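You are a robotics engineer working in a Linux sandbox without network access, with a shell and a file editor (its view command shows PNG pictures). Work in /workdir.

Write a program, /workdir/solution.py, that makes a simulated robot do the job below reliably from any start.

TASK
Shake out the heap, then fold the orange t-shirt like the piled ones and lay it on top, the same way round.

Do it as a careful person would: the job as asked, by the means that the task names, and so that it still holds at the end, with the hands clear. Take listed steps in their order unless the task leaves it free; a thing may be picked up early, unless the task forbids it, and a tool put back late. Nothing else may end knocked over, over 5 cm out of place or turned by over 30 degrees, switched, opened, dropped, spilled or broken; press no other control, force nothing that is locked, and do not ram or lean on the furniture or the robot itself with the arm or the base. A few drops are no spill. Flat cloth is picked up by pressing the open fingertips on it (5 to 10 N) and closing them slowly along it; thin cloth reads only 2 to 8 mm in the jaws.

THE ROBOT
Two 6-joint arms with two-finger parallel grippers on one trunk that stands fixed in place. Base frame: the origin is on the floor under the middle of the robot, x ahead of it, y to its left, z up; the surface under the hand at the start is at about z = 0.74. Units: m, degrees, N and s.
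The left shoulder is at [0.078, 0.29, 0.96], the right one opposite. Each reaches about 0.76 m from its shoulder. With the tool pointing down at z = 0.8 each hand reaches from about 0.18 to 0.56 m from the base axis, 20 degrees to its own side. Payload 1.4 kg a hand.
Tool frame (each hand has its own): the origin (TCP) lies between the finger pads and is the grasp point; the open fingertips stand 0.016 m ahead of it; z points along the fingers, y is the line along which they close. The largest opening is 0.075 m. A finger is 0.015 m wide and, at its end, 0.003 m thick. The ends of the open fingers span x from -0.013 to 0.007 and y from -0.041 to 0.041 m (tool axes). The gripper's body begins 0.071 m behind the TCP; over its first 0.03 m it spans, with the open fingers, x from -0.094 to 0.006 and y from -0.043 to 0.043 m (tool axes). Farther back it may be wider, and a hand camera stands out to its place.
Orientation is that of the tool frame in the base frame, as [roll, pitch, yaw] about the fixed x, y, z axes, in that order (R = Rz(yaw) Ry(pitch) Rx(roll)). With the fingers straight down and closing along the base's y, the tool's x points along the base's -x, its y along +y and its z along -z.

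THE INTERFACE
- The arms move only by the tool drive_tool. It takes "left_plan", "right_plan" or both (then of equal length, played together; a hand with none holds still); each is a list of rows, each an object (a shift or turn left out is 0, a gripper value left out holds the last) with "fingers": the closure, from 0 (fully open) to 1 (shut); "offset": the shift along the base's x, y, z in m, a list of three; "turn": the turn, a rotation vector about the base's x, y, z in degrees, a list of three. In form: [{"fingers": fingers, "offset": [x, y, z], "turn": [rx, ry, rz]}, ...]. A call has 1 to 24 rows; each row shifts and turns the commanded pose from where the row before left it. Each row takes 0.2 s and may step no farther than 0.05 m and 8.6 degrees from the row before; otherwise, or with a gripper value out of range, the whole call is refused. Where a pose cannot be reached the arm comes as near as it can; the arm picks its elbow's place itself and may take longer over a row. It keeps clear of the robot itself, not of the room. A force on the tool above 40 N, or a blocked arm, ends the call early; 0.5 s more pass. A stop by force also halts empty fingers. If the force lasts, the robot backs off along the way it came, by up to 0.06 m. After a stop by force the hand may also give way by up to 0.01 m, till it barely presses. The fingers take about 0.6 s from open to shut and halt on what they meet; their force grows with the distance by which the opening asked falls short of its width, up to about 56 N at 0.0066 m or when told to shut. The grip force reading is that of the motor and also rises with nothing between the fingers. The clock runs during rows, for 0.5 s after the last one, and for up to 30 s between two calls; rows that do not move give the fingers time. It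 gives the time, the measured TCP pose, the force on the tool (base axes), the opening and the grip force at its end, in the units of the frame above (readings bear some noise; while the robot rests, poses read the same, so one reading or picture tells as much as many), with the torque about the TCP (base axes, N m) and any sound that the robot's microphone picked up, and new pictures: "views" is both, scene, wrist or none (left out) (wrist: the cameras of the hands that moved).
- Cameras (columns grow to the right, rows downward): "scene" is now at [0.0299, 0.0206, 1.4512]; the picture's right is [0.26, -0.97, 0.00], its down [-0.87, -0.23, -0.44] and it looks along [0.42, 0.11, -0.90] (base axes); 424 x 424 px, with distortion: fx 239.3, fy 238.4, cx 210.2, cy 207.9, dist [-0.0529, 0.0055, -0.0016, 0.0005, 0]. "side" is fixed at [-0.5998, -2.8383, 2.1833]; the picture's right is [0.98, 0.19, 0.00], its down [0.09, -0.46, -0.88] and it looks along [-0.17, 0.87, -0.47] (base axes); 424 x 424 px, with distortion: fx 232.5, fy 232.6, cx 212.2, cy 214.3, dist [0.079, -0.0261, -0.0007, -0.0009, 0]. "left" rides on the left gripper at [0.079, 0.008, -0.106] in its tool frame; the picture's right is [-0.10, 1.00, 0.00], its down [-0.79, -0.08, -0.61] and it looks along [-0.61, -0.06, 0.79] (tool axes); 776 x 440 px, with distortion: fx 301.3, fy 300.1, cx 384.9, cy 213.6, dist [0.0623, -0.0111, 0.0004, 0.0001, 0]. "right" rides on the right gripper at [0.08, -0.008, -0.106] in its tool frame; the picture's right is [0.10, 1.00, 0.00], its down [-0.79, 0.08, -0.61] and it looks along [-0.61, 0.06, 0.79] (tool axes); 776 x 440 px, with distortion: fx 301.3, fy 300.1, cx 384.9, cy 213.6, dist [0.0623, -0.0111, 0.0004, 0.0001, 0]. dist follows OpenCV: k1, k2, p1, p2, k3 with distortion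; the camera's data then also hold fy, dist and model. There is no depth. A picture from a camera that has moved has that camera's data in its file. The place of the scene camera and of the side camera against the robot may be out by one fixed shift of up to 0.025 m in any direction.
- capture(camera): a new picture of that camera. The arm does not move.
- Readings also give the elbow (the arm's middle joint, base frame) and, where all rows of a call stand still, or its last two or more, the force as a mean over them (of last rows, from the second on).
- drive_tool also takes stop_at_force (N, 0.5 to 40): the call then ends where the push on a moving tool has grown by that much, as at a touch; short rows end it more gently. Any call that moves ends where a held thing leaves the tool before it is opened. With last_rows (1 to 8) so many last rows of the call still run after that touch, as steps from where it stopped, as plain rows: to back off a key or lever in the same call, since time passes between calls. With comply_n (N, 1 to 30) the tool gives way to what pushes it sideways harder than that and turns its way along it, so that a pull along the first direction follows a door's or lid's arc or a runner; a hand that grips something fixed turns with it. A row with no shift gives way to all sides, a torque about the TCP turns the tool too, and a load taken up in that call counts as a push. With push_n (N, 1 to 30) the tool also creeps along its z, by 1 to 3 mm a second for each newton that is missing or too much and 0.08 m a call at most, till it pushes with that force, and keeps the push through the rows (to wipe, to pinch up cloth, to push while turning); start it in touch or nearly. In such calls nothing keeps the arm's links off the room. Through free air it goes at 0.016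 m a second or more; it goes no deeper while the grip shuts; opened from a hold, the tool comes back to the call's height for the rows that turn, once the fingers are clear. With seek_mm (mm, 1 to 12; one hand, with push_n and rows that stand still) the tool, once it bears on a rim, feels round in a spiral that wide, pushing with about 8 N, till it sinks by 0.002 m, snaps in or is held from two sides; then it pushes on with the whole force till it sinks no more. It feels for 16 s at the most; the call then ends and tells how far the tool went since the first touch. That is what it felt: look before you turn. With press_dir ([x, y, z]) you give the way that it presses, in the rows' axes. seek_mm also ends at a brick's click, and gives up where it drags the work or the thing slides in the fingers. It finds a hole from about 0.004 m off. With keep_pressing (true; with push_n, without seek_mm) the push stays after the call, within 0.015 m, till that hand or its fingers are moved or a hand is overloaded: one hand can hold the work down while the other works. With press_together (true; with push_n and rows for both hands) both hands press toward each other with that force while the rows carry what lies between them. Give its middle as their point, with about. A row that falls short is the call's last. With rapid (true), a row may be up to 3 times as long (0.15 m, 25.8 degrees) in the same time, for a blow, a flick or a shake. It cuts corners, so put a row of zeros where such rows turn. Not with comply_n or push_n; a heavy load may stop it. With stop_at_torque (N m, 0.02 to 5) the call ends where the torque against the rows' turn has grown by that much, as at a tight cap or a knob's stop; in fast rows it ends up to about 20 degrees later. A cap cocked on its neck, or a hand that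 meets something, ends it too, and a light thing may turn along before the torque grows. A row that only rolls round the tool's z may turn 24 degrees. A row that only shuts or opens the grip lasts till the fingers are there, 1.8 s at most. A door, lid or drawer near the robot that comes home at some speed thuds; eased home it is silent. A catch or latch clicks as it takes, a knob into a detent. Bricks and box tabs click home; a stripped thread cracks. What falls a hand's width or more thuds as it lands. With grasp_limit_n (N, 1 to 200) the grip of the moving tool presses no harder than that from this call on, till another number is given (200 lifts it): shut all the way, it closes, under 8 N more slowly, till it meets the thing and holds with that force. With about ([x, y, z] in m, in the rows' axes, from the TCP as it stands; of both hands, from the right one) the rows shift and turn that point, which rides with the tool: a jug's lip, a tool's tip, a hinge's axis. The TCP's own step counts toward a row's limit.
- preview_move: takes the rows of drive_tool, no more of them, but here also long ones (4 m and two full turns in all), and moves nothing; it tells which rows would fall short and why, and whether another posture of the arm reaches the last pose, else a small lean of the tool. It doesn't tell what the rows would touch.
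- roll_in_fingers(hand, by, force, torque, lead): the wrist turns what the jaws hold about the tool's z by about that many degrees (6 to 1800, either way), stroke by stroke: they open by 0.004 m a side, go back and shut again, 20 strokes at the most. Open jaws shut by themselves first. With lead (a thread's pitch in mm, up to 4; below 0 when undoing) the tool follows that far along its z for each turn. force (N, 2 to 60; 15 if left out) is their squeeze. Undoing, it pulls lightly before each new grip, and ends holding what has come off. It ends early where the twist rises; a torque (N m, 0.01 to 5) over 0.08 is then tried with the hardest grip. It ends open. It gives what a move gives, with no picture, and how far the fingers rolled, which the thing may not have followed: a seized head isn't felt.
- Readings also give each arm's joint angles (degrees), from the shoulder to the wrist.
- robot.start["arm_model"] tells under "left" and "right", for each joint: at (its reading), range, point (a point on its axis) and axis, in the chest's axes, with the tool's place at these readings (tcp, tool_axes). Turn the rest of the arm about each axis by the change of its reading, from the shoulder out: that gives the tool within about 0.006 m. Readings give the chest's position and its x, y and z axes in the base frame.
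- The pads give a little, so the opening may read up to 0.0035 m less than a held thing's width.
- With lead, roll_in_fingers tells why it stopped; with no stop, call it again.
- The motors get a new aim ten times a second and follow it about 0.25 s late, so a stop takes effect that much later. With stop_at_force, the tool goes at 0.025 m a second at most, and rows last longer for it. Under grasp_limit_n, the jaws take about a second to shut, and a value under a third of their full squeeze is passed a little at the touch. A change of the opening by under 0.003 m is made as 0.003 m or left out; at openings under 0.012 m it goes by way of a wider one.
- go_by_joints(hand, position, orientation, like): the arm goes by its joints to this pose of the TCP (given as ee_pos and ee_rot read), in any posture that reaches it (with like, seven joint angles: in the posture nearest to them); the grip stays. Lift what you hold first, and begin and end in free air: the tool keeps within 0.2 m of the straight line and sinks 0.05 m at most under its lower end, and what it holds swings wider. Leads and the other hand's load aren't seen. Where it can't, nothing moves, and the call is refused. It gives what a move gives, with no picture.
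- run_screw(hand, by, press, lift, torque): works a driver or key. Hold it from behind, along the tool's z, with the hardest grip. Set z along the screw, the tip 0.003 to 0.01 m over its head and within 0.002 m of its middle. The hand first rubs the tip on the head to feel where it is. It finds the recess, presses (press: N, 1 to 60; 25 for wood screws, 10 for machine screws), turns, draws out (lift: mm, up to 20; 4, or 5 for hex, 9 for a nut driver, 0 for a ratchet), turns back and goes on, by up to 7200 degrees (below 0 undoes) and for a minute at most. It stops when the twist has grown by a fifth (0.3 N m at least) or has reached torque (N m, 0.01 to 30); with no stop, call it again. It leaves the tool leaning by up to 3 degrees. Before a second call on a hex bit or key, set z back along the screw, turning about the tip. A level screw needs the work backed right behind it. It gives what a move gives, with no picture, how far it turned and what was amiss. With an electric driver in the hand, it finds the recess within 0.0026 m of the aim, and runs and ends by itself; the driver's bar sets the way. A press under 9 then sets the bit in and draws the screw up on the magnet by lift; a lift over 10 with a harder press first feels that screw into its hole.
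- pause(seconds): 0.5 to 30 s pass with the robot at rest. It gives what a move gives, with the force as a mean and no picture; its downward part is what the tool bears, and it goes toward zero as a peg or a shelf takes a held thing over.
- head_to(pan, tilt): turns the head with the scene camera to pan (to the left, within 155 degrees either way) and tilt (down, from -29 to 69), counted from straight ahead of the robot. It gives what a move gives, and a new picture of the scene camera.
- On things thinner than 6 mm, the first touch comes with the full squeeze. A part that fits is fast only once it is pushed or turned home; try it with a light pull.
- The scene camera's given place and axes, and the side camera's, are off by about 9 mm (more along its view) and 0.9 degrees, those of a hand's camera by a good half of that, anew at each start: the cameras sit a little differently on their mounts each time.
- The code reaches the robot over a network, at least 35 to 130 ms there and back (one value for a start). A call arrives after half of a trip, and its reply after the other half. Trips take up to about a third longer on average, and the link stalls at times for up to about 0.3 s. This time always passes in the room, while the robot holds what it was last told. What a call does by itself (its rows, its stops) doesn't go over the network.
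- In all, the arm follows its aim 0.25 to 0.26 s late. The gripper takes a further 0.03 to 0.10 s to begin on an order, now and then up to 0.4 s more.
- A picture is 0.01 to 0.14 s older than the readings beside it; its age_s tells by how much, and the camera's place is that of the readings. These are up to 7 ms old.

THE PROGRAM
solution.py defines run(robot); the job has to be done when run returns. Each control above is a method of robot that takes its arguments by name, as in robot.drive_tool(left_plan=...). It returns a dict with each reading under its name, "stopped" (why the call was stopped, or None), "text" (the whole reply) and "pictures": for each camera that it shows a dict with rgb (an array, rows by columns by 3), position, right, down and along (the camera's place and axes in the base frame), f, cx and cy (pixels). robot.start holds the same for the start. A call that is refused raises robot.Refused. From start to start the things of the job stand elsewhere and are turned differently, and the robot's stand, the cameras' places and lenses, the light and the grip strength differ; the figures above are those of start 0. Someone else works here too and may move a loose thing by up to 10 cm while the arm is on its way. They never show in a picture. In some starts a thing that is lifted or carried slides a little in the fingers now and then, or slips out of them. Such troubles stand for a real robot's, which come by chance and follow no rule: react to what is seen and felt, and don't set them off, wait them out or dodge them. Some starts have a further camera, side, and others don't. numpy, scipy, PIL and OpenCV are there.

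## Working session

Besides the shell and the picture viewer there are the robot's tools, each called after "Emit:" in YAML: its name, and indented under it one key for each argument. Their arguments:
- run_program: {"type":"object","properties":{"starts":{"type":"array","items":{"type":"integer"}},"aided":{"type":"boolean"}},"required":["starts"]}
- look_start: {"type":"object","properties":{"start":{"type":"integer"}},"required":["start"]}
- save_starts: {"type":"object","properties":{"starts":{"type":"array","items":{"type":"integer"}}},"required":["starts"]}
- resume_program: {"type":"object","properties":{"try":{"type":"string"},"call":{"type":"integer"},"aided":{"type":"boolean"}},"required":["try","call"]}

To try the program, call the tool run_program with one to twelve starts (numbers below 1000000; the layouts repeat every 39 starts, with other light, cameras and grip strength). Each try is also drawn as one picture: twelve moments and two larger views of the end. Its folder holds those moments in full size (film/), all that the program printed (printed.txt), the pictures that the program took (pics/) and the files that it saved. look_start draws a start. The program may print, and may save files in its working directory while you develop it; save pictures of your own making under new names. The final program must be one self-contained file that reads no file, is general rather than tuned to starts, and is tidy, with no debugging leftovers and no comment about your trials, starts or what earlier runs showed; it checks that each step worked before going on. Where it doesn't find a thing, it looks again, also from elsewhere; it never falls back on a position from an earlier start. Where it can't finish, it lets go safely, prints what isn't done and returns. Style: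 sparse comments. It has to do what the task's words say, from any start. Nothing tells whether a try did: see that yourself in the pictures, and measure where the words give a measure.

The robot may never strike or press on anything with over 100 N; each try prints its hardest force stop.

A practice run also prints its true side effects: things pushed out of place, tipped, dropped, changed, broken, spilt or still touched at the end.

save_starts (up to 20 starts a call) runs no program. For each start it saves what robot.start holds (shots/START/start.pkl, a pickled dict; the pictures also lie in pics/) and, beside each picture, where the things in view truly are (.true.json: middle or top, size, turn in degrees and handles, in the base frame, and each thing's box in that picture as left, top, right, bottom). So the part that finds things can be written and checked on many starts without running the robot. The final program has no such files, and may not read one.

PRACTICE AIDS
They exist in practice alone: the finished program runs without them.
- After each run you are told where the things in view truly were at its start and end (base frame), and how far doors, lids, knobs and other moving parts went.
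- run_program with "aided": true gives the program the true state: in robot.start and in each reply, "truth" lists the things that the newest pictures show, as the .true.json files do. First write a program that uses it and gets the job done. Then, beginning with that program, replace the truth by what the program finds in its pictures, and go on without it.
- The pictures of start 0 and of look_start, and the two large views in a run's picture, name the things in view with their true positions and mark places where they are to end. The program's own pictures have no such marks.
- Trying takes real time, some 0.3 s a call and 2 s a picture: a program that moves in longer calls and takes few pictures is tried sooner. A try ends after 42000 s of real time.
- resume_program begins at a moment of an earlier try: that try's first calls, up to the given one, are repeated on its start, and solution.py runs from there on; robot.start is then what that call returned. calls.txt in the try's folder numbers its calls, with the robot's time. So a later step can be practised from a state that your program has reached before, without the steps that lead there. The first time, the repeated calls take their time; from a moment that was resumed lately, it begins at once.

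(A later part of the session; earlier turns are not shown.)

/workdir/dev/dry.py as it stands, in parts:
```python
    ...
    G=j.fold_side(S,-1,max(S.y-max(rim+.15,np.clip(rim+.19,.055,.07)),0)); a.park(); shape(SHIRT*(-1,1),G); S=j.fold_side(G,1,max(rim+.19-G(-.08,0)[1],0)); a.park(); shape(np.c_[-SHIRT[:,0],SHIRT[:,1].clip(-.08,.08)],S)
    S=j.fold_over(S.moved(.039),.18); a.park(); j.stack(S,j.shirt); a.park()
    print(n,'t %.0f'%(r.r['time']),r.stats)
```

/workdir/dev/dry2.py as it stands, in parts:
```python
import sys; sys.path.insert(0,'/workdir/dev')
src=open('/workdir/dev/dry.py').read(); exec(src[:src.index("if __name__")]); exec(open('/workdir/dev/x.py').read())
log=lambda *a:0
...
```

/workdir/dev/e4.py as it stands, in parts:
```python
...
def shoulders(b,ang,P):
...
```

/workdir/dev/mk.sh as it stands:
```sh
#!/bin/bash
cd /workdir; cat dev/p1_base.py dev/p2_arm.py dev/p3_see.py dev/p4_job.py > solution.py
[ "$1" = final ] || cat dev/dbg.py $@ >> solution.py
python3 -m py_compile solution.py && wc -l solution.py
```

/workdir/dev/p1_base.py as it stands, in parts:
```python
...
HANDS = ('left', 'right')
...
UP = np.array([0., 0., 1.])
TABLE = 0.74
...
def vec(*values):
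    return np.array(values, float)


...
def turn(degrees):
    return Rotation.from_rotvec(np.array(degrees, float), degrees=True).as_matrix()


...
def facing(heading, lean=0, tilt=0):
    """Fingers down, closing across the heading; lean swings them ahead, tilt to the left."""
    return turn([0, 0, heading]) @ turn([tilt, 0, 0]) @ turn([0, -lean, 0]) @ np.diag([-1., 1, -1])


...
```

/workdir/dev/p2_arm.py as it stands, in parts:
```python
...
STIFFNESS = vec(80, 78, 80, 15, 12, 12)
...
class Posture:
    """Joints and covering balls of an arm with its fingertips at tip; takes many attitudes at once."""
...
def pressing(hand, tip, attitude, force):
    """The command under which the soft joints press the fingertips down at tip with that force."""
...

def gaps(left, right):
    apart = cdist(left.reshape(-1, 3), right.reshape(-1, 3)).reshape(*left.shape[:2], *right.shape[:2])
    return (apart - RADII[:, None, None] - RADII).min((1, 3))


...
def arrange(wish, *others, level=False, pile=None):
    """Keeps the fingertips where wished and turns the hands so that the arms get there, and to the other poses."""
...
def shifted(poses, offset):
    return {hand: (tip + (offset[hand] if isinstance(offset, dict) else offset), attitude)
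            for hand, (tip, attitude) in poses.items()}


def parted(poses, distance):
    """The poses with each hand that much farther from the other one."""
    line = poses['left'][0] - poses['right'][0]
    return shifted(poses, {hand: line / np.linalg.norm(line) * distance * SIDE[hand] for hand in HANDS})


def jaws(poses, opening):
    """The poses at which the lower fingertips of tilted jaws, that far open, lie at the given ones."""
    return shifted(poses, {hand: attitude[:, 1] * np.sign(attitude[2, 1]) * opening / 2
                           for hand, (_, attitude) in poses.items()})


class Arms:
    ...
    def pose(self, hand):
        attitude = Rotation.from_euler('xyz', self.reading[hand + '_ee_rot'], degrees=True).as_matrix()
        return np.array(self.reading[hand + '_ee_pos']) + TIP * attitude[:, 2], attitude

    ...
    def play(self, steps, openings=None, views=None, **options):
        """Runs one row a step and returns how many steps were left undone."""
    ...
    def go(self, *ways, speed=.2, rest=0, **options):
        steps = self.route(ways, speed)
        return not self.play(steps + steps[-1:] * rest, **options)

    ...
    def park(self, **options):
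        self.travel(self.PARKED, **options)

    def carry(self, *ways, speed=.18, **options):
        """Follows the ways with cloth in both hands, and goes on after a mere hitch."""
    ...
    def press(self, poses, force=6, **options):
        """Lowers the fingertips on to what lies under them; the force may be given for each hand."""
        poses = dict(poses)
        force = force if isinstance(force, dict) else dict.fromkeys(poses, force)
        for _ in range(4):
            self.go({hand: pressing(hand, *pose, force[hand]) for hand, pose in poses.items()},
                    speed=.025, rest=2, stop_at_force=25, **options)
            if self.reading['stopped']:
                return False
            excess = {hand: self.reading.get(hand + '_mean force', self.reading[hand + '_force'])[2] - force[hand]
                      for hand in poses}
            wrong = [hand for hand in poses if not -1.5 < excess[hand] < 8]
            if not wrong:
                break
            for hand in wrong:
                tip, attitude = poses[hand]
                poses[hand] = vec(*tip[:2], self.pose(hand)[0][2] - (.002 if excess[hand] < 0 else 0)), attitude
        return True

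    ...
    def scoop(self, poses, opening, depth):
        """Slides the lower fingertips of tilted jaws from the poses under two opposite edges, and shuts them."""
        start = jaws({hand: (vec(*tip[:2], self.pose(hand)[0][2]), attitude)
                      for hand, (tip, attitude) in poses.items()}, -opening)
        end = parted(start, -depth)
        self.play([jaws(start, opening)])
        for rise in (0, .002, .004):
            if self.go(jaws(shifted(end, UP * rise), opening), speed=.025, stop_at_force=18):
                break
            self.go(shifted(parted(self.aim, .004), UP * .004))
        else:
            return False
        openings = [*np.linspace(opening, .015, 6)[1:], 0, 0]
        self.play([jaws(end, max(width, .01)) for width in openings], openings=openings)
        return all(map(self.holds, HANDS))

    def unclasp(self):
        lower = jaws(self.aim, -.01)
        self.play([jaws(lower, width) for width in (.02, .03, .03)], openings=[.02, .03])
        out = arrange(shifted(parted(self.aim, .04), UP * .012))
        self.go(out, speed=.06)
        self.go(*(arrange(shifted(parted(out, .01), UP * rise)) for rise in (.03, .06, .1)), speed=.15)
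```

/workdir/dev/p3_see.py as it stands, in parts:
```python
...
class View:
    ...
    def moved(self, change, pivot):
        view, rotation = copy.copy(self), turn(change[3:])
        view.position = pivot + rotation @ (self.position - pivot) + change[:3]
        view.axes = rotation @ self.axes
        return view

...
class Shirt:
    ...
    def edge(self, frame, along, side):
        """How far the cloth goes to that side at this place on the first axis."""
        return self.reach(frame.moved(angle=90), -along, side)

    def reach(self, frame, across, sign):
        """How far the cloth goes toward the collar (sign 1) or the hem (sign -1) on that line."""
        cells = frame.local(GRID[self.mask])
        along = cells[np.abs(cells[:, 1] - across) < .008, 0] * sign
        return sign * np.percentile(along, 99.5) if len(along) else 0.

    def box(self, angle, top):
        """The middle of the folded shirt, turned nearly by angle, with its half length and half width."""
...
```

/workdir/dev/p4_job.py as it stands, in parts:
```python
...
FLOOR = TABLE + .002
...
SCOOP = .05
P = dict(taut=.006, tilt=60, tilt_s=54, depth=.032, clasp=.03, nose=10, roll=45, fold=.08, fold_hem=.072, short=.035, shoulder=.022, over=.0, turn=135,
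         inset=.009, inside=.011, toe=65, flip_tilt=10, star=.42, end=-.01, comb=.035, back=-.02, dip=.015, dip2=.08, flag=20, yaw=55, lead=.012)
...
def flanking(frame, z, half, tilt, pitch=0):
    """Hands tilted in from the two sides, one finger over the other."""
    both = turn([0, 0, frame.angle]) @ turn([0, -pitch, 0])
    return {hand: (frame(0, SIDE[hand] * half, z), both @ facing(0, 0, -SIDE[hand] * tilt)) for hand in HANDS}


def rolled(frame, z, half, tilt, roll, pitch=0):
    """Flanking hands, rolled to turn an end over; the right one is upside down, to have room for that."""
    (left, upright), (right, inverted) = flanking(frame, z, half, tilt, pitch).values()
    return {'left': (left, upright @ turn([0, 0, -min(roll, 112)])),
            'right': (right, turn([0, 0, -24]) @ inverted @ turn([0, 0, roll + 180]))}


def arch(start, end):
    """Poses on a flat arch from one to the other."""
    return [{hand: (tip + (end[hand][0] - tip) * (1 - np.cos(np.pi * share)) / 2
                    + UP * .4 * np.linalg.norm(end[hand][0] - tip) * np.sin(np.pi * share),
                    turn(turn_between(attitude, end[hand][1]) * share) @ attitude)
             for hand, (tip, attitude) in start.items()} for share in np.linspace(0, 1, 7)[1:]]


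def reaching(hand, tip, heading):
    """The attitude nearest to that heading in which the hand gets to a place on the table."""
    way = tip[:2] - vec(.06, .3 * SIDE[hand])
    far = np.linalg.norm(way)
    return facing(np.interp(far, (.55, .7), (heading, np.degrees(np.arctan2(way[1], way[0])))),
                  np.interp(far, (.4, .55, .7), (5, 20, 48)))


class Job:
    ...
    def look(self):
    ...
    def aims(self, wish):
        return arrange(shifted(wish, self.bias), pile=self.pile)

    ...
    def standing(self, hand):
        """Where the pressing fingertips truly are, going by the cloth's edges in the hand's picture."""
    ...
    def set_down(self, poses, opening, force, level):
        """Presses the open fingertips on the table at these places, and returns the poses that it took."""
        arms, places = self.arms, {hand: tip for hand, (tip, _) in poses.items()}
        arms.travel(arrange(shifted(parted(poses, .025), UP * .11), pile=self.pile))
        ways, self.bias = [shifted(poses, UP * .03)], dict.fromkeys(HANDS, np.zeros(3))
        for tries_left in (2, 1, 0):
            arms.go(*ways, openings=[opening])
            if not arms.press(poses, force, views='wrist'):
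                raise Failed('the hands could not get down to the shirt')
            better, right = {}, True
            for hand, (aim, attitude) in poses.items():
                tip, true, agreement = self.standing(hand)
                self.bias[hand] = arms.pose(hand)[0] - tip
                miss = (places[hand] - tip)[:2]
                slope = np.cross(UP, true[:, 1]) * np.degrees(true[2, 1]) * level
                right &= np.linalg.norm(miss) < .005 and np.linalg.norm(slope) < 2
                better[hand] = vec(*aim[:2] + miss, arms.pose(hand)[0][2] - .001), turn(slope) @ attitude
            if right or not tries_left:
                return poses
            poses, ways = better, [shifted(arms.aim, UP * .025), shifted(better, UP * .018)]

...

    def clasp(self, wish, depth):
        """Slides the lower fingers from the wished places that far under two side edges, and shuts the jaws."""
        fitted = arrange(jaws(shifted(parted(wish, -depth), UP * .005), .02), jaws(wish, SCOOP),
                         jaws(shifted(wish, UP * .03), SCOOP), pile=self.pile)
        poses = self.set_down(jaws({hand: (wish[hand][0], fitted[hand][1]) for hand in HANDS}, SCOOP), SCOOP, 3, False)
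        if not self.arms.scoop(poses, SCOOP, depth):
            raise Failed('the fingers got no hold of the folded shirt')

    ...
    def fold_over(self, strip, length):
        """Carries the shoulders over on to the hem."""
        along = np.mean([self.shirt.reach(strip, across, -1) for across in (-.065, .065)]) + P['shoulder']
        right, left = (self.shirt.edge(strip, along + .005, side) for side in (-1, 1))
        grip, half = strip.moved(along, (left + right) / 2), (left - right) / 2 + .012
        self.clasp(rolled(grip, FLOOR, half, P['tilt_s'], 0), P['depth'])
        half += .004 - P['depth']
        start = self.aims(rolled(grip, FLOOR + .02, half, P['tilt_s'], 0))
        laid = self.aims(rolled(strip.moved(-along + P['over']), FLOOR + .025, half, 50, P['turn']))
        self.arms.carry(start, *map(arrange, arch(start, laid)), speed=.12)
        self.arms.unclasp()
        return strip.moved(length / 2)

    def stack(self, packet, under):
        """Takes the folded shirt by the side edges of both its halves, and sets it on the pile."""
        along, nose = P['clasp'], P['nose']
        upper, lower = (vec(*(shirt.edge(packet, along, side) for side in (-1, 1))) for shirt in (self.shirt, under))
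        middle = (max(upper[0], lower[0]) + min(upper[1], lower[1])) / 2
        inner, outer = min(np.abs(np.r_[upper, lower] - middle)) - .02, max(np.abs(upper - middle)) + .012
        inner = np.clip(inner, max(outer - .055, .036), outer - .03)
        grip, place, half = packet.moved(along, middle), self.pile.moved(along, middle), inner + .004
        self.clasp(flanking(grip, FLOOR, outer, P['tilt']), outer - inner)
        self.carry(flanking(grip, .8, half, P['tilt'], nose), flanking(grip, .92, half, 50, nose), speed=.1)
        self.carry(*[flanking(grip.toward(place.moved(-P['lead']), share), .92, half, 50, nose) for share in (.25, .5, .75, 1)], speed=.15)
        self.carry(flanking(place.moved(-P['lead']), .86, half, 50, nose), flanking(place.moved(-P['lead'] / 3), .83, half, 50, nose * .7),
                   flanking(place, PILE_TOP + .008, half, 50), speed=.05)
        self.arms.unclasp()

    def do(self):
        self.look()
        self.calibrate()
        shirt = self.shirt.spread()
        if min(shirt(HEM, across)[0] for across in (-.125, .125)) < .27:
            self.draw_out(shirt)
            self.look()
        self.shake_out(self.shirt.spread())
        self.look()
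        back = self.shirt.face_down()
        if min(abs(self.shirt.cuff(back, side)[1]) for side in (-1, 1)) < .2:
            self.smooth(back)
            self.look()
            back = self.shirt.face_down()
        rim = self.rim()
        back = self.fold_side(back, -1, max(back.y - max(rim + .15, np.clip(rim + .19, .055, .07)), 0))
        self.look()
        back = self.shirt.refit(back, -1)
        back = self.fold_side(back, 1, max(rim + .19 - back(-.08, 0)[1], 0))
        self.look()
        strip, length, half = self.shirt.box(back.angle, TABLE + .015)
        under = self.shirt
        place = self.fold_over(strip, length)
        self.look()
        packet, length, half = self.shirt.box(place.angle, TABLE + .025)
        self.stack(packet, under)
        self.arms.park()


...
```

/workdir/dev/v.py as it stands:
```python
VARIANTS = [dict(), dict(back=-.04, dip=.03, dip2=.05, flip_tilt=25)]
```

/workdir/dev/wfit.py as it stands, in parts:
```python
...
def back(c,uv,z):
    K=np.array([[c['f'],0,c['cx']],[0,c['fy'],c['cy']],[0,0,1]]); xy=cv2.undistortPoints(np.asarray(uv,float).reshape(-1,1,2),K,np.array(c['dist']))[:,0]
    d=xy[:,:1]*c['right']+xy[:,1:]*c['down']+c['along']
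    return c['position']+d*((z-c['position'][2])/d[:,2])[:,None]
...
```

View /workdir/m.png

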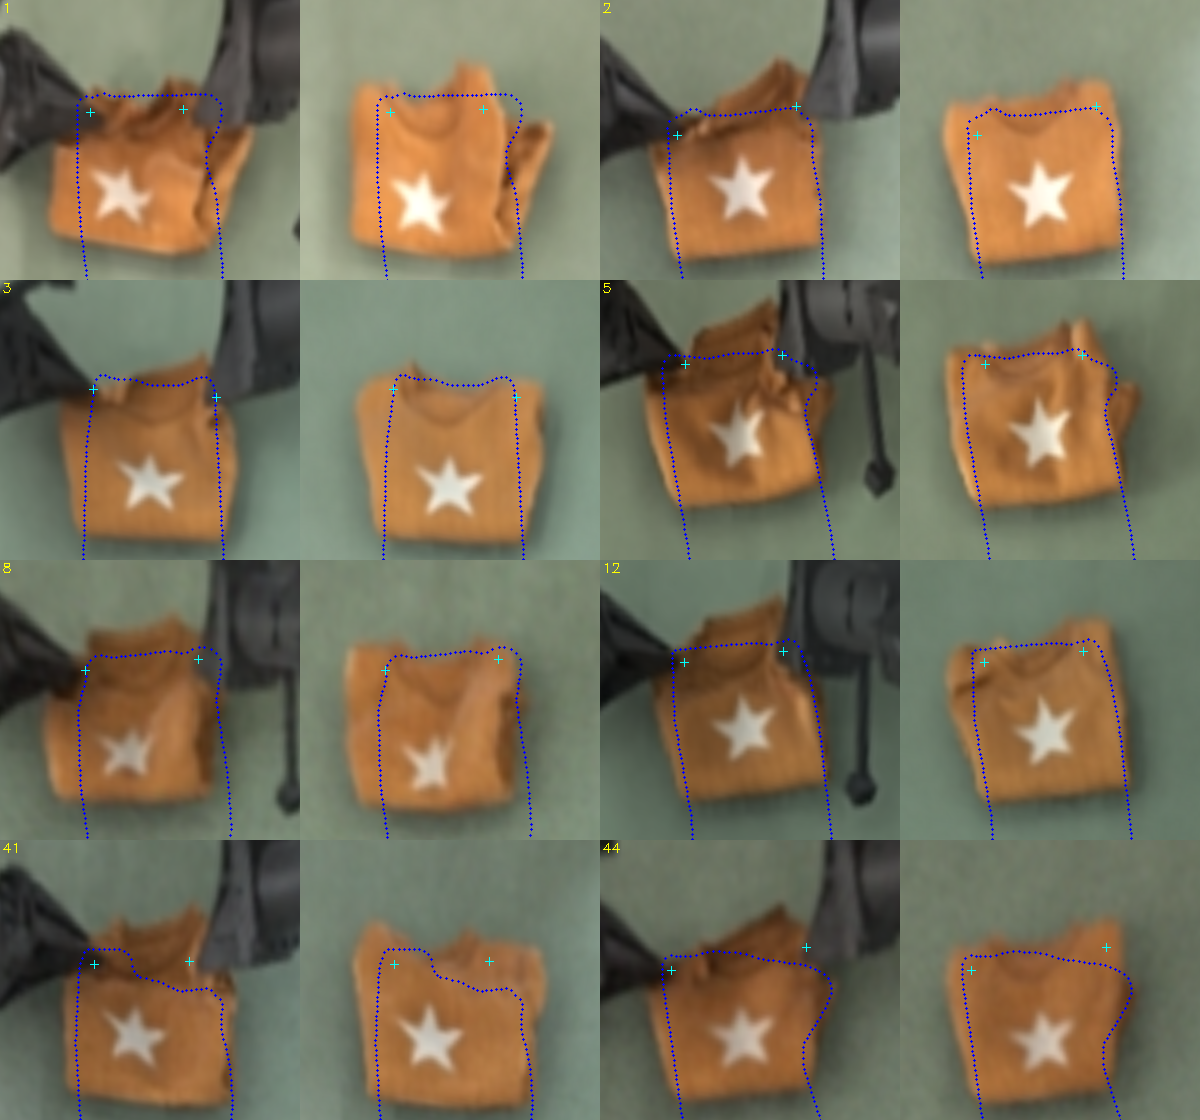

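```bash
cd /workdir && cp dev/p4_job.py dev/p4_042.py && cp dev/p2_arm.py dev/p2_042.py && cat > /tmp/a.py <<'E'
exec(''.join(open(f'/workdir/dev/{n}.py').read() for n in('p1_base','p2_arm','p3_see','p4_job')))
np.set_printoptions(precision=1,suppress=True,linewidth=200)
for h,p,hd in (('left',(.3,.25),65),('right',(.3,0),115),('left',(.62,-.03),0),('left',(.62,.2),0),('right',(.39,-.12),-45),('right',(.39,.26),55)):
    tip=vec(*p,FLOOR); att=reaching(h,tip,hd) if hd not in(65,115) else facing(hd); att=arrange({h:(tip,att)},level=True)[h][1]
    a=Posture(h,tip,att); hi=np.array(a.hinges); lev=np.cross(hi,tip-np.array(a.pivots)); C=lev.T@(lev/STIFFNESS[:,None]); K=np.linalg.inv(C)
    print(h,p,'give6N mm',(C@(-6*UP)*1e3),'F for 10mm down',(K@(UP*.01)))
E
python3 /tmp/a.py; grep -h "take>set_down>set_down>press" runs/042_start{1,3}/log.txt | cut -c1-190 | sed 's/take>set_down>set_down>//'
```

```text
left (0.3, 0.25) give6N mm [-6.2  3.9 -5.9] F for 10mm down [-1.8  2.5 13.7]
right (0.3, 0) give6N mm [ -7.9  -5.8 -13.4] F for 10mm down [-1.2 -0.6  5.4]
left (0.62, -0.03) give6N mm [-27.3  15.7 -49.5] F for 10mm down [-3.6  1.9  3.8]
left (0.62, 0.2) give6N mm [-25.1   4.2 -33.4] F for 10mm down [-2.6  0.4  3.8]
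right (0.39, -0.12) give6N mm [ -9.   -6.8 -12.7] F for 10mm down [-1.2 -1.2  6.2]
right (0.39, 0.26) give6N mm [-16.2 -27.4 -49.8] F for 10mm down [-2.2 -3.7  3.9]
007 shake_out>press t=17/39 | l [0.312 0.151 0.745] e[ 5 -4 11] F[-3  2 10] g0.0399 | r [ 0.321 -0.102  0.742] e[ 6  2 10] F[-2 -2  7] g0.0399
009 shake_out>press t=21/86 | l [0.317 0.149 0.745] e[ 5 -3 10] F[-2  1  9] g0.0399 | r [ 0.339 -0.098  0.742] e[ 6  2 12] F[-3 -2  8] g0.0399
028 fold_side>press t=70/421 | l [ 0.651 -0.016  0.755] e[ 35 -20  66] F[-7  4 10] g0.0395 | r [ 0.406 -0.11   0.74 ] e[ 5  4 12] F[-2 -1  6] g0.0395
030 fold_side>press t=76/481 | l [0.635 0.001 0.755] e[ 27 -18  51] F[-7  3  9] g0.0395 | r [ 0.413 -0.103  0.74 ] e[ 7  3 16] F[-2 -1  8] g0.0395
032 fold_side>press t=81/530 | l [0.643 0.001 0.755] e[ 27 -17  53] F[-5  2  8] g0.0395 | r [ 0.412 -0.101  0.741] e[ 6  4 16] F[-2 -1  7] g0.0395
041 fold_side>press t=112/762 | l [0.61  0.191 0.749] e[20 -3 39] F[-4  1 10] g0.0399 | r [0.369 0.222 0.745] e[18 27 46] F[-3 -4  8] g0.0403
043 fold_side>press t=117/811 | l [0.613 0.19  0.749] e[17 -2 35] F[-1  1  8] g0.0399 | r [0.379 0.225 0.746] e[16 26 45] F[-2 -2  8] g0.0403
045 fold_side>press t=123/872 | l [0.616 0.189 0.749] e[18 -2 35] F[-4  1  8] g0.0399 | r [0.386 0.231 0.745] e[15 25 45] F[-4 -6  8] g0.0403
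014 shake_out>press t=36/144 | l [0.3   0.263 0.741] e[3 0 5] F[-3  1  6] g0.0406 | r [0.286 0.009 0.742] e[ 3  3 13] F[-1 -2  6] g0.0394
016 shake_out>press t=39/182 | l [0.307 0.254 0.742] e[4 0 9] F[-4  1  9] g0.0402 | r [0.283 0.005 0.741] e[ 5  3 14] F[0 0 6] g0.0394
018 shake_out>press t=43/216 | l [0.301 0.253 0.741] e[4 0 6] F[0 0 7] g0.0406 | r [0.281 0.002 0.741] e[ 5  3 14] F[0 0 6] g0.0394
039 fold_side>press t=96/521 | l [ 0.611 -0.02   0.737] e[ 24 -11  42] F[-5  4  7] g0.0398 | r [ 0.379 -0.108  0.742] e[ 4  3 13] F[-2 -1  6] g0.0402
041 fold_side>press t=101/585 | l [ 0.609 -0.034  0.736] e[ 28 -14  48] F[0 1 7] g0.0398 | r [ 0.393 -0.111  0.742] e[ 5  4 14] F[-1  0  6] g0.0406
043 fold_side>press t=106/646 | l [ 0.607 -0.036  0.736] e[ 28 -14  48] F[-1  1  7] g0.0398 | r [ 0.385 -0.115  0.741] e[ 5  4 14] F[-3 -1  7] g0.0402
052 fold_side>press t=132/809 | l [0.61  0.156 0.737] e[19 -7 32] F[-3  0  6] g0.0394 | r [0.377 0.221 0.745] e[14 22 46] F[-2 -2  8] g0.0402
054 fold_side>press t=138/859 | l [0.627 0.153 0.737] e[24 -6 39] F[-4  1  7] g0.0394 | r [0.379 0.224 0.745] e[14 21 45] F[-4 -6  8] g0.0402
```

```bash
cd /workdir && python3 - <<'E'
import re
p='dev/p2_arm.py'; s=open(p).read()
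s=s.replace('''def gaps(left, right):''','''def sunk(hand, pose, z):
    """The pose at height z on the slanting line along which the arm gives way when it presses down."""
    tip, attitude = pose
    give = pressing(hand, tip, attitude, 1)[0] - tip
    return tip + give * (z - tip[2]) / give[2], attitude


def gaps(left, right):''')
s=s.replace('''        for _ in range(4):
            self.go({hand: pressing(hand, *pose, force[hand]) for hand, pose in poses.items()},
                    speed=.025, rest=2, stop_at_force=25, **options)
''','''        ways = [{hand: sunk(hand, pose, pose[0][2] + .012) for hand, pose in poses.items()}]
        for _ in range(4):
            self.go(*ways, {hand: pressing(hand, *pose, force[hand]) for hand, pose in poses.items()},
                    speed=.025, rest=2, stop_at_force=25, **options)
''')
s=s.replace('''            for hand in wrong:
                tip, attitude = poses[hand]
                poses[hand] = vec(*tip[:2], self.pose(hand)[0][2] - (.002 if excess[hand] < 0 else 0)), attitude
''','''            ways = []
            for hand in wrong:
                poses[hand] = sunk(hand, poses[hand], self.pose(hand)[0][2] - (.002 if excess[hand] < 0 else 0))
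''')
s=s.replace('''        start = jaws({hand: (vec(*tip[:2], self.pose(hand)[0][2]), attitude)
                      for hand, (tip, attitude) in poses.items()}, -opening)
        end = parted(start, -depth)
        self.play([jaws(start, opening)])
        for rise in (0, .002, .004):
            if self.go(jaws(shifted(end, UP * rise), opening), speed=.025, stop_at_force=18):
                break
            self.go(shifted(parted(self.aim, .004), UP * .004))
''','''        start = jaws({hand: sunk(hand, pose, self.pose(hand)[0][2] + .001) for hand, pose in poses.items()}, -opening)
        end = parted(start, -depth)
        self.play([jaws(start, opening)])
        for _ in range(4):
            if self.go(jaws(end, opening), speed=.025, stop_at_force=18):
                break
            stuck = max(HANDS, key=lambda hand: np.linalg.norm(jaws(end, opening)[hand][0] - self.aim[hand][0]))
            end.update(shifted({stuck: end[stuck]}, UP * .0015))
            self.go({stuck: shifted(parted(self.aim, .004), UP * .004)[stuck]})
''')
open(p,'w').write(s)
p='dev/p4_job.py'; s=open(p).read()
s=s.replace('''            for hand, (aim, attitude) in poses.items():
                tip, true, agreement = self.standing(hand)
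''','''            for hand, pose in poses.items():
                aim, attitude = sunk(hand, pose, arms.pose(hand)[0][2] - .001)
                tip, true, agreement = self.standing(hand)
''')
s=s.replace("better[hand] = vec(*aim[:2] + miss, arms.pose(hand)[0][2] - .001), turn(slope) @ attitude","better[hand] = aim + vec(*miss, 0), turn(slope) @ attitude")
s=s.replace('''def arch(start, end):
    """Poses on a flat arch from one to the other."""''','''def rolled_back(frame, z, half, tilt, roll):
    (left, first), (right, second) = flanking(frame, z, half, tilt).values()
    return {'left': (left, first @ turn([0, 0, min(roll, 112)])), 'right': (right, second @ turn([0, 0, -roll]))}


def arch(start, end, height):
    """Poses on an arch from one to the other."""''')
s=s.replace("+ UP * .4 * np.linalg.norm(end[hand][0] - tip) * np.sin(np.pi * share),","+ UP * height * np.sin(np.pi * share),")
s=s.replace("*map(arrange, arch(start, laid)), speed=.12)","*map(arrange, arch(start, laid, P['arch'])), speed=.12)")
s=s.replace("    def stack(self, packet, under):",'''    def fold_hem(self, strip, length):
        """Carries the hem over on to the shoulders."""
        along = min(self.shirt.reach(strip, across, 1) for across in (-.055, .055)) - .022
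        right, left = (self.shirt.edge(strip, along - .005, side) for side in (-1, 1))
        grip, half = strip.moved(along, (left + right) / 2), (left - right) / 2 + .012
        self.clasp(flanking(grip, FLOOR, half, P['tilt']), P['depth'])
        half += .004 - P['depth']
        start = self.aims(flanking(grip, FLOOR + .02, half, P['tilt']))
        laid = self.aims(rolled_back(strip.moved(-length + .05), FLOOR + .04, half, 50, P['turn']))
        self.arms.carry(start, *map(arrange, arch(start, laid, .08)), speed=.12)
        self.arms.unclasp()
        return strip.moved(-length / 2)

    def turn_over(self, packet, length):
        along = -length + .055
        right, left = (self.shirt.edge(packet, along, side) for side in (-1, 1))
        grip, half = packet.moved(along, (left + right) / 2), (left - right) / 2 + .012
        self.clasp(rolled(grip, FLOOR, half, P['tilt_s'], 0), .04, .06)
        half += .004 - .04
        start = self.aims(rolled(grip, FLOOR + .02, half, P['tilt_s'], 0))
        laid = self.aims(rolled(packet.moved(2 * length - along), FLOOR + .025, half, 50, P['turn']))
        self.arms.carry(start, *map(arrange, arch(start, laid, .11)), speed=.12)
        self.arms.unclasp()
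        return packet.moved(2 * length)

    def stack(self, packet, under):''')
s=s.replace("def clasp(self, wish, depth):","def clasp(self, wish, depth, SCOOP=SCOOP):")
s=s.replace('''        self.look()
        strip, length, half = self.shirt.box(back.angle, TABLE + .015)
        under = self.shirt
        place = self.fold_over(strip, length)
        self.look()
        packet, length, half = self.shirt.box(place.angle, TABLE + .025)
        self.stack(packet, under)
''','''        self.finish(back.angle)

    def finish(self, angle):
        self.look()
        strip, length, half = self.shirt.box(angle, TABLE + .015)
        under = self.shirt
        if P['B']:
            place = self.fold_hem(strip, length)
            self.look()
            packet, length, half = self.shirt.box(place.angle, TABLE + .025)
            place, under = self.turn_over(packet, length), None
        else:
            place = self.fold_over(strip, length)
        self.look()
        packet, length, half = self.shirt.box(place.angle, TABLE + .025)
        if P['stack']:
            self.stack(packet, under or self.shirt)
''')
s=s.replace("P = dict(taut","P = dict(B=0, stack=1, arch=.11, taut")
open(p,'w').write(s)
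p='dev/dry.py'; s=open(p).read()
s=s.replace("S=j.fold_over(S.moved(.039),.18); a.park();","S=j.turn_over((j.fold_hem(S.moved(.039),.18),a.park())[0],.09) if P['B'] else j.fold_over(S.moved(.039),.18); a.park();")
open(p,'w').write(s)
E
echo "VARIANTS = [dict(arch=.05), dict(B=1)]" > dev/v.py; python3 dev/dry.py 1 7 40 46 47 48 2>&1 | tail -20
```

```text
1 t 149 {}
7 t 166 {}
40 t 176 {}
46 t 193 {}
47 t 179 {'fold_side:893>take': {'gap': 23}}
48 t 194 {}
```

```bash
cd /workdir && echo "VARIANTS = [dict(arch=.05, fold=.077, fold_hem=.078, over=.012), dict(B=1, fold=.081, fold_hem=.077)]" > dev/v.py && sed -i "s/^SPY_VIEWS = .*/SPY_VIEWS = {('finish>fold_over', 'carry'): 'both'}/" dev/dbg.py && dev/mk.sh dev/v.py
```

```text
1122 solution.py
```

Emit:
run_program:
  starts: [1,2,5,7,9,10,40,41,44,46,48,49]
  aided: true

```text
start 1: the program ran to its end; ended at 213 s after 84 calls; force stops 0; side effects: none; picture: runs/043_start1/film.png
truly, at the start (base frame, m): orange baby t-shirt middle [0.498, 0.038, 0.742], its own corners (two of the hem, then the upper outer ends) [[0.31, 0.165, 0.742], [0.321, -0.104, 0.744], [0.594, -0.167, 0.743], [0.576, 0.251, 0.743]], the middle of its top edge [0.658, 0.045, 0.742], 100% lying open; folded teal t-shirt middle [0.431, -0.394, 0.794], turned -63.0 degrees; folded blue t-shirt middle [0.433, -0.39, 0.774], turned -63.0 degrees; folded cream t-shirt middle [0.432, -0.393, 0.754], turned -64.0 degrees; clothes tray middle [0.432, -0.393, 0.746], turned -63.0 degrees
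truly, at the end (base frame, m): orange baby t-shirt middle [0.424, -0.349, 0.821], its own corners (two of the hem, then the upper outer ends) [[0.473, -0.325, 0.815], [0.514, -0.411, 0.81], [0.423, -0.314, 0.832], [0.43, -0.352, 0.816]], the middle of its top edge [0.481, -0.296, 0.806], 28% lying open; folded teal t-shirt middle [0.422, -0.362, 0.794], turned -53.0 degrees; folded blue t-shirt middle [0.424, -0.367, 0.774], turned -53.0 degrees; clothes tray middle [0.432, -0.393, 0.746], turned -63.0 degrees; folded cream t-shirt middle [0.424, -0.371, 0.754], turned -55.0 degrees
!! 59 finish>fold_over>clasp>scoop ["stopped in row 6 (left hand): the force on the tool changed by as much as was asked; the commanded pose now lies on the row's line, as far along as the tool g
END c [9. 9.] top 0.848 neck [87. 17.]

start 2: the program ran to its end; ended at 214 s after 83 calls; force stops 0; side effects: none; picture: runs/043_start2/film.png
truly, at the start (base frame, m): orange baby t-shirt middle [0.505, 0.198, 0.742], its own corners (two of the hem, then the upper outer ends) [[0.307, 0.31, 0.742], [0.341, 0.043, 0.744], [0.617, 0.002, 0.743], [0.566, 0.417, 0.743]], the middle of its top edge [0.664, 0.218, 0.742], 100% lying open; folded teal t-shirt middle [0.42, -0.262, 0.794], turned -70.0 degrees; folded blue t-shirt middle [0.422, -0.254, 0.774], turned -70.0 degrees; folded cream t-shirt middle [0.421, -0.258, 0.754], turned -71.0 degrees; clothes tray middle [0.42, -0.261, 0.746], turned -71.0 degrees
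truly, at the end (base frame, m): orange baby t-shirt middle [0.427, -0.253, 0.82], its own corners (two of the hem, then the upper outer ends) [[0.469, -0.206, 0.814], [0.478, -0.303, 0.816], [0.414, -0.258, 0.815], [0.408, -0.211, 0.835]], the middle of its top edge [0.51, -0.224, 0.797], 31% lying open; folded teal t-shirt middle [0.418, -0.256, 0.794], turned -69.0 degrees
END c [ 9. -0.] top 0.849 neck [97. -3.]

start 5: the program ran to its end; ended at 233 s after 89 calls; force stops 0; side effects: none; picture: runs/043_start5/film.png
truly, at the start (base frame, m): orange baby t-shirt middle [0.421, 0.04, 0.742], its own corners (two of the hem, then the upper outer ends) [[0.236, 0.171, 0.742], [0.241, -0.098, 0.744], [0.512, -0.167, 0.743], [0.504, 0.251, 0.743]], the middle of its top edge [0.581, 0.043, 0.742], 100% lying open; folded teal t-shirt middle [0.394, -0.364, 0.794], turned -112.0 degrees; folded blue t-shirt middle [0.396, -0.371, 0.774], turned -112.0 degrees; folded cream t-shirt middle [0.392, -0.372, 0.754], turned -113.0 degrees; clothes tray middle [0.395, -0.363, 0.746], turned -112.0 degrees
truly, at the end (base frame, m): orange baby t-shirt middle [0.385, -0.384, 0.82], its own corners (two of the hem, then the upper outer ends) [[0.488, -0.337, 0.808], [0.412, -0.443, 0.815], [0.389, -0.389, 0.809], [0.443, -0.34, 0.815]], the middle of its top edge [0.459, -0.403, 0.807], 28% lying open; folded teal t-shirt middle [0.396, -0.36, 0.794], turned -112.0 degrees; folded blue t-shirt middle [0.398, -0.367, 0.774], turned -111.0 degrees; folded cream t-shirt middle [0.394, -0.368, 0.754], turned -113.0 degrees; clothes tray middle [0.395, -0.363, 0.746], turned -112.0 degrees
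END c [ -1. -26.] top 0.845 neck [ 75. -16.]

start 7: the program ran to its end; ended at 239 s after 92 calls; force stops 0; side effects: none; picture: runs/043_start7/film.png
truly, at the start (base frame, m): orange baby t-shirt middle [0.445, 0.087, 0.742], its own corners (two of the hem, then the upper outer ends) [[0.227, 0.146, 0.742], [0.325, -0.104, 0.744], [0.603, -0.075, 0.743], [0.45, 0.314, 0.743]], the middle of its top edge [0.595, 0.147, 0.742], 100% lying open; folded teal t-shirt middle [0.385, -0.342, 0.794], turned -74.0 degrees; folded blue t-shirt middle [0.389, -0.335, 0.774], turned -74.0 degrees; folded cream t-shirt middle [0.387, -0.338, 0.754], turned -75.0 degrees; clothes tray middle [0.386, -0.341, 0.746], turned -74.0 degrees
truly, at the end (base frame, m): orange baby t-shirt middle [0.395, -0.336, 0.815], its own corners (two of the hem, then the upper outer ends) [[0.496, -0.271, 0.768], [0.486, -0.417, 0.795], [0.401, -0.348, 0.809], [0.38, -0.283, 0.82]], the middle of its top edge [0.451, -0.313, 0.814], 34% lying open; folded teal t-shirt middle [0.385, -0.342, 0.794], turned -74.0 degrees; folded blue t-shirt middle [0.389, -0.335, 0.774], turned -74.0 degrees; folded cream t-shirt middle [0.387, -0.338, 0.754], turned -75.0 degrees; clothes tray middle [0.386, -0.341, 0.746], turned -74.0 degrees
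!! 67 finish>fold_over>clasp>scoop ["stopped in row 7 (right hand): the force on the tool changed by as much as was asked; the commanded pose now lies on the row's line, as far along as the tool 
END c [11.  3.] top 0.845 neck [71. 10.]

start 9: the program ran to its end; ended at 240 s after 89 calls; force stops 0; side effects: none; picture: runs/043_start9/film.png
truly, at the start (base frame, m): orange baby t-shirt middle [0.414, 0.087, 0.742], its own corners (two of the hem, then the upper outer ends) [[0.194, 0.138, 0.742], [0.301, -0.109, 0.744], [0.578, -0.07, 0.743], [0.412, 0.313, 0.743]], the middle of its top edge [0.562, 0.151, 0.742], 100% lying open; folded teal t-shirt middle [0.389, -0.307, 0.794], turned -104.0 degrees; folded blue t-shirt middle [0.391, -0.315, 0.774], turned -103.0 degrees; folded cream t-shirt middle [0.388, -0.317, 0.754], turned -105.0 degrees; clothes tray middle [0.39, -0.306, 0.746], turned -104.0 degrees
truly, at the end (base frame, m): orange baby t-shirt middle [0.401, -0.278, 0.822], its own corners (two of the hem, then the upper outer ends) [[0.474, -0.267, 0.812], [0.472, -0.335, 0.818], [0.41, -0.254, 0.829], [0.368, -0.256, 0.82]], the middle of its top edge [0.487, -0.259, 0.811], 26% lying open; folded teal t-shirt middle [0.398, -0.286, 0.794], turned -98.0 degrees; clothes tray middle [0.39, -0.306, 0.746], turned -104.0 degrees; folded blue t-shirt middle [0.4, -0.291, 0.774], turned -97.0 degrees; folded cream t-shirt middle [0.397, -0.294, 0.754], turned -99.0 degrees
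END c [2. 8.] top 0.849 neck [84. 39.]

start 10: the program ran to its end; ended at 114 s after 41 calls; force stops 0; side effects: baby tee is still touched; picture: runs/043_start10/film.png
truly, at the start (base frame, m): orange baby t-shirt middle [0.402, 0.195, 0.742], its own corners (two of the hem, then the upper outer ends) [[0.199, 0.295, 0.742], [0.248, 0.03, 0.744], [0.526, 0.005, 0.743], [0.451, 0.416, 0.743]], the middle of its top edge [0.561, 0.224, 0.742], 100% lying open; folded teal t-shirt middle [0.368, -0.249, 0.794], turned -89.0 degrees; folded blue t-shirt middle [0.373, -0.247, 0.774], turned -89.0 degrees; folded cream t-shirt middle [0.369, -0.251, 0.754], turned -90.0 degrees; clothes tray middle [0.369, -0.248, 0.746], turned -89.0 degrees
truly, at the end (base frame, m): orange baby t-shirt middle [0.453, 0.064, 0.746], its own corners (two of the hem, then the upper outer ends) [[0.623, 0.179, 0.748], [0.623, -0.021, 0.753], [0.379, 0.043, 0.773], [0.363, 0.247, 0.746]], the middle of its top edge [0.298, 0.042, 0.742], 77% lying open; folded teal t-shirt middle [0.363, -0.259, 0.794], turned -87.0 degrees; clothes tray middle [0.364, -0.259, 0.746], turned -87.0 degrees; birch play board middle [0.495, 0.12, 0.374], turned 90.0 degrees
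FAILED the shirt slipped out of the fingers

start 40: the program ran to its end; ended at 252 s after 94 calls; force stops 0; side effects: none; picture: runs/043_start40/film.png
truly, at the start (base frame, m): orange baby t-shirt middle [0.498, 0.038, 0.742], its own corners (two of the hem, then the upper outer ends) [[0.31, 0.165, 0.742], [0.321, -0.104, 0.744], [0.594, -0.167, 0.743], [0.576, 0.251, 0.743]], the middle of its top edge [0.658, 0.045, 0.742], 100% lying open; folded teal t-shirt middle [0.431, -0.394, 0.794], turned -63.0 degrees; folded blue t-shirt middle [0.433, -0.39, 0.774], turned -63.0 degrees; folded cream t-shirt middle [0.432, -0.393, 0.754], turned -64.0 degrees; clothes tray middle [0.432, -0.393, 0.746], turned -63.0 degrees
truly, at the end (base frame, m): orange baby t-shirt middle [0.441, -0.306, 0.793], its own corners (two of the hem, then the upper outer ends) [[0.36, -0.356, 0.807], [0.505, -0.378, 0.83], [0.42, -0.298, 0.758], [0.469, -0.275, 0.756]], the middle of its top edge [0.464, -0.248, 0.754], 26% lying open; folded teal t-shirt middle [0.431, -0.394, 0.794], turned -63.0 degrees; folded blue t-shirt middle [0.433, -0.39, 0.774], turned -63.0 degrees; folded cream t-shirt middle [0.432, -0.393, 0.754], turned -64.0 degrees; clothes tray middle [0.432, -0.393, 0.746], turned -63.0 degrees
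END c [49. 74.] top 0.851 neck [ 96. 115.]

start 41: the program ran to its end; ended at 228 s after 83 calls; force stops 0; side effects: baby tee is still touched; picture: runs/043_start41/film.png
truly, at the start (base frame, m): orange baby t-shirt middle [0.505, 0.198, 0.742], its own corners (two of the hem, then the upper outer ends) [[0.307, 0.31, 0.742], [0.341, 0.043, 0.744], [0.617, 0.002, 0.743], [0.566, 0.417, 0.743]], the middle of its top edge [0.664, 0.218, 0.742], 100% lying open; folded teal t-shirt middle [0.42, -0.262, 0.794], turned -70.0 degrees; folded blue t-shirt middle [0.422, -0.254, 0.774], turned -70.0 degrees; folded cream t-shirt middle [0.421, -0.258, 0.754], turned -71.0 degrees; clothes tray middle [0.42, -0.261, 0.746], turned -71.0 degrees
truly, at the end (base frame, m): orange baby t-shirt middle [0.597, 0.117, 0.761], its own corners (two of the hem, then the upper outer ends) [[0.635, 0.16, 0.791], [0.641, 0.056, 0.757], [0.592, 0.121, 0.747], [0.612, 0.123, 0.757]], the middle of its top edge [0.605, 0.063, 0.793], 20% lying open; folded blue t-shirt middle [0.422, -0.254, 0.774], turned -70.0 degrees; clothes tray middle [0.42, -0.261, 0.746], turned -71.0 degrees; folded teal t-shirt middle [0.42, -0.262, 0.794], turned -70.0 degrees; folded cream t-shirt middle [0.421, -0.258, 0.754], turned -71.0 degrees; birch play board middle [0.595, 0.12, 0.374], turned 90.0 degrees
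FAILED the fingers got no hold of the folded shirt

start 44: the program ran to its end; ended at 113 s after 43 calls; force stops 0; side effects: baby tee is still touched; picture: runs/043_start44/film.png
truly, at the start (base frame, m): orange baby t-shirt middle [0.421, 0.04, 0.742], its own corners (two of the hem, then the upper outer ends) [[0.236, 0.171, 0.742], [0.241, -0.098, 0.744], [0.512, -0.167, 0.743], [0.504, 0.251, 0.743]], the middle of its top edge [0.581, 0.043, 0.742], 100% lying open; folded teal t-shirt middle [0.394, -0.364, 0.794], turned -112.0 degrees; folded blue t-shirt middle [0.396, -0.371, 0.774], turned -112.0 degrees; folded cream t-shirt middle [0.392, -0.372, 0.754], turned -113.0 degrees; clothes tray middle [0.395, -0.363, 0.746], turned -112.0 degrees
truly, at the end (base frame, m): orange baby t-shirt middle [0.464, 0.059, 0.747], its own corners (two of the hem, then the upper outer ends) [[0.649, 0.147, 0.742], [0.619, -0.018, 0.774], [0.379, -0.024, 0.778], [0.393, 0.242, 0.752]], the middle of its top edge [0.305, 0.045, 0.742], 72% lying open; folded teal t-shirt middle [0.394, -0.364, 0.794], turned -112.0 degrees; clothes tray middle [0.395, -0.363, 0.746], turned -112.0 degrees; birch play board middle [0.545, 0.02, 0.374], turned 90.0 degrees; small cog tray middle [0.545, 0.32, 0.476], turned 90.0 degrees
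FAILED the shirt slipped out of the fingers

start 46: the program ran to its end; ended at 171 s after 62 calls; force stops 0; side effects: baby tee is still touched; picture: runs/043_start46/film.png
truly, at the start (base frame, m): orange baby t-shirt middle [0.445, 0.087, 0.742], its own corners (two of the hem, then the upper outer ends) [[0.227, 0.146, 0.742], [0.325, -0.104, 0.744], [0.603, -0.075, 0.743], [0.45, 0.314, 0.743]], the middle of its top edge [0.595, 0.147, 0.742], 100% lying open; folded teal t-shirt middle [0.385, -0.342, 0.794], turned -74.0 degrees; folded blue t-shirt middle [0.389, -0.335, 0.774], turned -74.0 degrees; folded cream t-shirt middle [0.387, -0.338, 0.754], turned -75.0 degrees; clothes tray middle [0.386, -0.341, 0.746], turned -74.0 degrees
truly, at the end (base frame, m): orange baby t-shirt middle [0.481, 0.064, 0.749], its own corners (two of the hem, then the upper outer ends) [[0.656, 0.098, 0.752], [0.619, 0.008, 0.752], [0.388, 0.059, 0.762], [0.423, 0.034, 0.782]], the middle of its top edge [0.328, 0.059, 0.742], 49% lying open; cog board middle [0.545, 0.015, 0.499], turned 90.0 degrees; small cog tray middle [0.545, 0.32, 0.476], turned 90.0 degrees; birch play board middle [0.545, 0.02, 0.374], turned 90.0 degrees; folded blue t-shirt middle [0.389, -0.335, 0.774], turned -74.0 degrees; clothes tray middle [0.386, -0.341, 0.746], turned -74.0 degrees; folded teal t-shirt middle [0.385, -0.342, 0.794], turned -74.0 degrees; folded cream t-shirt middle [0.387, -0.338, 0.754], turned -75.0 degrees
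FAILED the fingers got no hold of the folded shirt

start 48: the program ran to its end; ended at 247 s after 102 calls; force stops 0; side effects: baby tee is still touched; picture: runs/043_start48/film.png
truly, at the start (base frame, m): orange baby t-shirt middle [0.414, 0.087, 0.742], its own corners (two of the hem, then the upper outer ends) [[0.194, 0.138, 0.742], [0.301, -0.109, 0.744], [0.578, -0.07, 0.743], [0.412, 0.313, 0.743]], the middle of its top edge [0.562, 0.151, 0.742], 100% lying open; folded teal t-shirt middle [0.389, -0.307, 0.794], turned -104.0 degrees; folded blue t-shirt middle [0.391, -0.315, 0.774], turned -103.0 degrees; folded cream t-shirt middle [0.388, -0.317, 0.754], turned -105.0 degrees; clothes tray middle [0.39, -0.306, 0.746], turned -104.0 degrees
truly, at the end (base frame, m): orange baby t-shirt middle [0.586, 0.115, 0.761], its own corners (two of the hem, then the upper outer ends) [[0.642, 0.188, 0.756], [0.654, 0.05, 0.742], [0.55, 0.12, 0.769], [0.58, 0.102, 0.749]], the middle of its top edge [0.595, 0.153, 0.821], 24% lying open; small cog tray middle [0.495, 0.32, 0.476], turned 90.0 degrees; birch play board middle [0.495, 0.02, 0.374], turned 90.0 degrees
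!! 90 finish>stack>clasp>set_down>set_down ['right hand out of reach, approached as far as the arm can: row 3 (row 3: the arm is stretched; short by 0.018 m and 3.0 degrees)']
!! 91 finish>stack>clasp>set_down>set_down>press ['right hand out of reach, approached as far as the arm can: row 3 (row 3: the arm is stretched; short by 0.005 m and 1.0 degrees)']
!! 92 finish>stack>clasp>set_down>set_down>press ['right hand out of reach, approached as far as the arm can: row 2 (row 2: the arm is stretched; short by 0.005 m and 1.0 degrees)']
!! 93 finish>stack>clasp>set_down>set_down>press ['right hand out of reach, approached as far as the arm can: row 2 (row 2: the arm is stretched; short by 0.003 m and 1.0 degrees)']
!! 94 finish>stack>clasp>scoop ['right hand out of reach, approached as far as the arm can: row 1 (row 1: the arm is stretched; short by 0.016 m and 3.0 degrees)']
!! 95 finish>stack>clasp>scoop ['right hand out of reach, approached as far as the arm can: row 4 (row 4: the arm is stretched; short by 0.005 m and 0.0 degrees)']
!! 97 finish>stack>clasp>scoop ['right hand out of reach, approached as far as the arm can: row 2 (row 2: the arm is stretched; short by 0.005 m and 0.0 degrees)']
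!! 99 finish>stack>clasp>scoop ['right hand out of reach, approached as far as the arm can: row 1 (row 1: the arm is stretched; short by 0.004 m and 0.0 degrees)']
!! 101 finish>stack>clasp>scoop ['right hand out of reach, approached as far as the arm can: row 2 (row 2: the arm is stretched; short by 0.005 m and 0.0 degrees)']
FAILED the fingers got no hold of the folded shirt

start 49: the program ran to its end; ended at 184 s after 70 calls; force stops 0; side effects: baby tee is still touched; picture: runs/043_start49/film.png
truly, at the start (base frame, m): orange baby t-shirt middle [0.402, 0.195, 0.742], its own corners (two of the hem, then the upper outer ends) [[0.199, 0.295, 0.742], [0.248, 0.03, 0.744], [0.526, 0.005, 0.743], [0.451, 0.416, 0.743]], the middle of its top edge [0.561, 0.224, 0.742], 100% lying open; folded teal t-shirt middle [0.368, -0.249, 0.794], turned -89.0 degrees; folded blue t-shirt middle [0.373, -0.247, 0.774], turned -89.0 degrees; folded cream t-shirt middle [0.369, -0.251, 0.754], turned -90.0 degrees; clothes tray middle [0.369, -0.248, 0.746], turned -89.0 degrees
truly, at the end (base frame, m): orange baby t-shirt middle [0.464, 0.066, 0.749], its own corners (two of the hem, then the upper outer ends) [[0.627, 0.066, 0.756], [0.632, 0.056, 0.747], [0.4, 0.065, 0.754], [0.401, 0.086, 0.779]], the middle of its top edge [0.307, 0.063, 0.742], 49% lying open; folded blue t-shirt middle [0.373, -0.247, 0.774], turned -89.0 degrees; clothes tray middle [0.369, -0.248, 0.746], turned -89.0 degrees; folded teal t-shirt middle [0.368, -0.249, 0.794], turned -89.0 degrees; folded cream t-shirt middle [0.369, -0.251, 0.754], turned -90.0 degrees; birch play board middle [0.495, 0.12, 0.374], turned 90.0 degrees
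FAILED the fingers got no hold of the folded shirt
```

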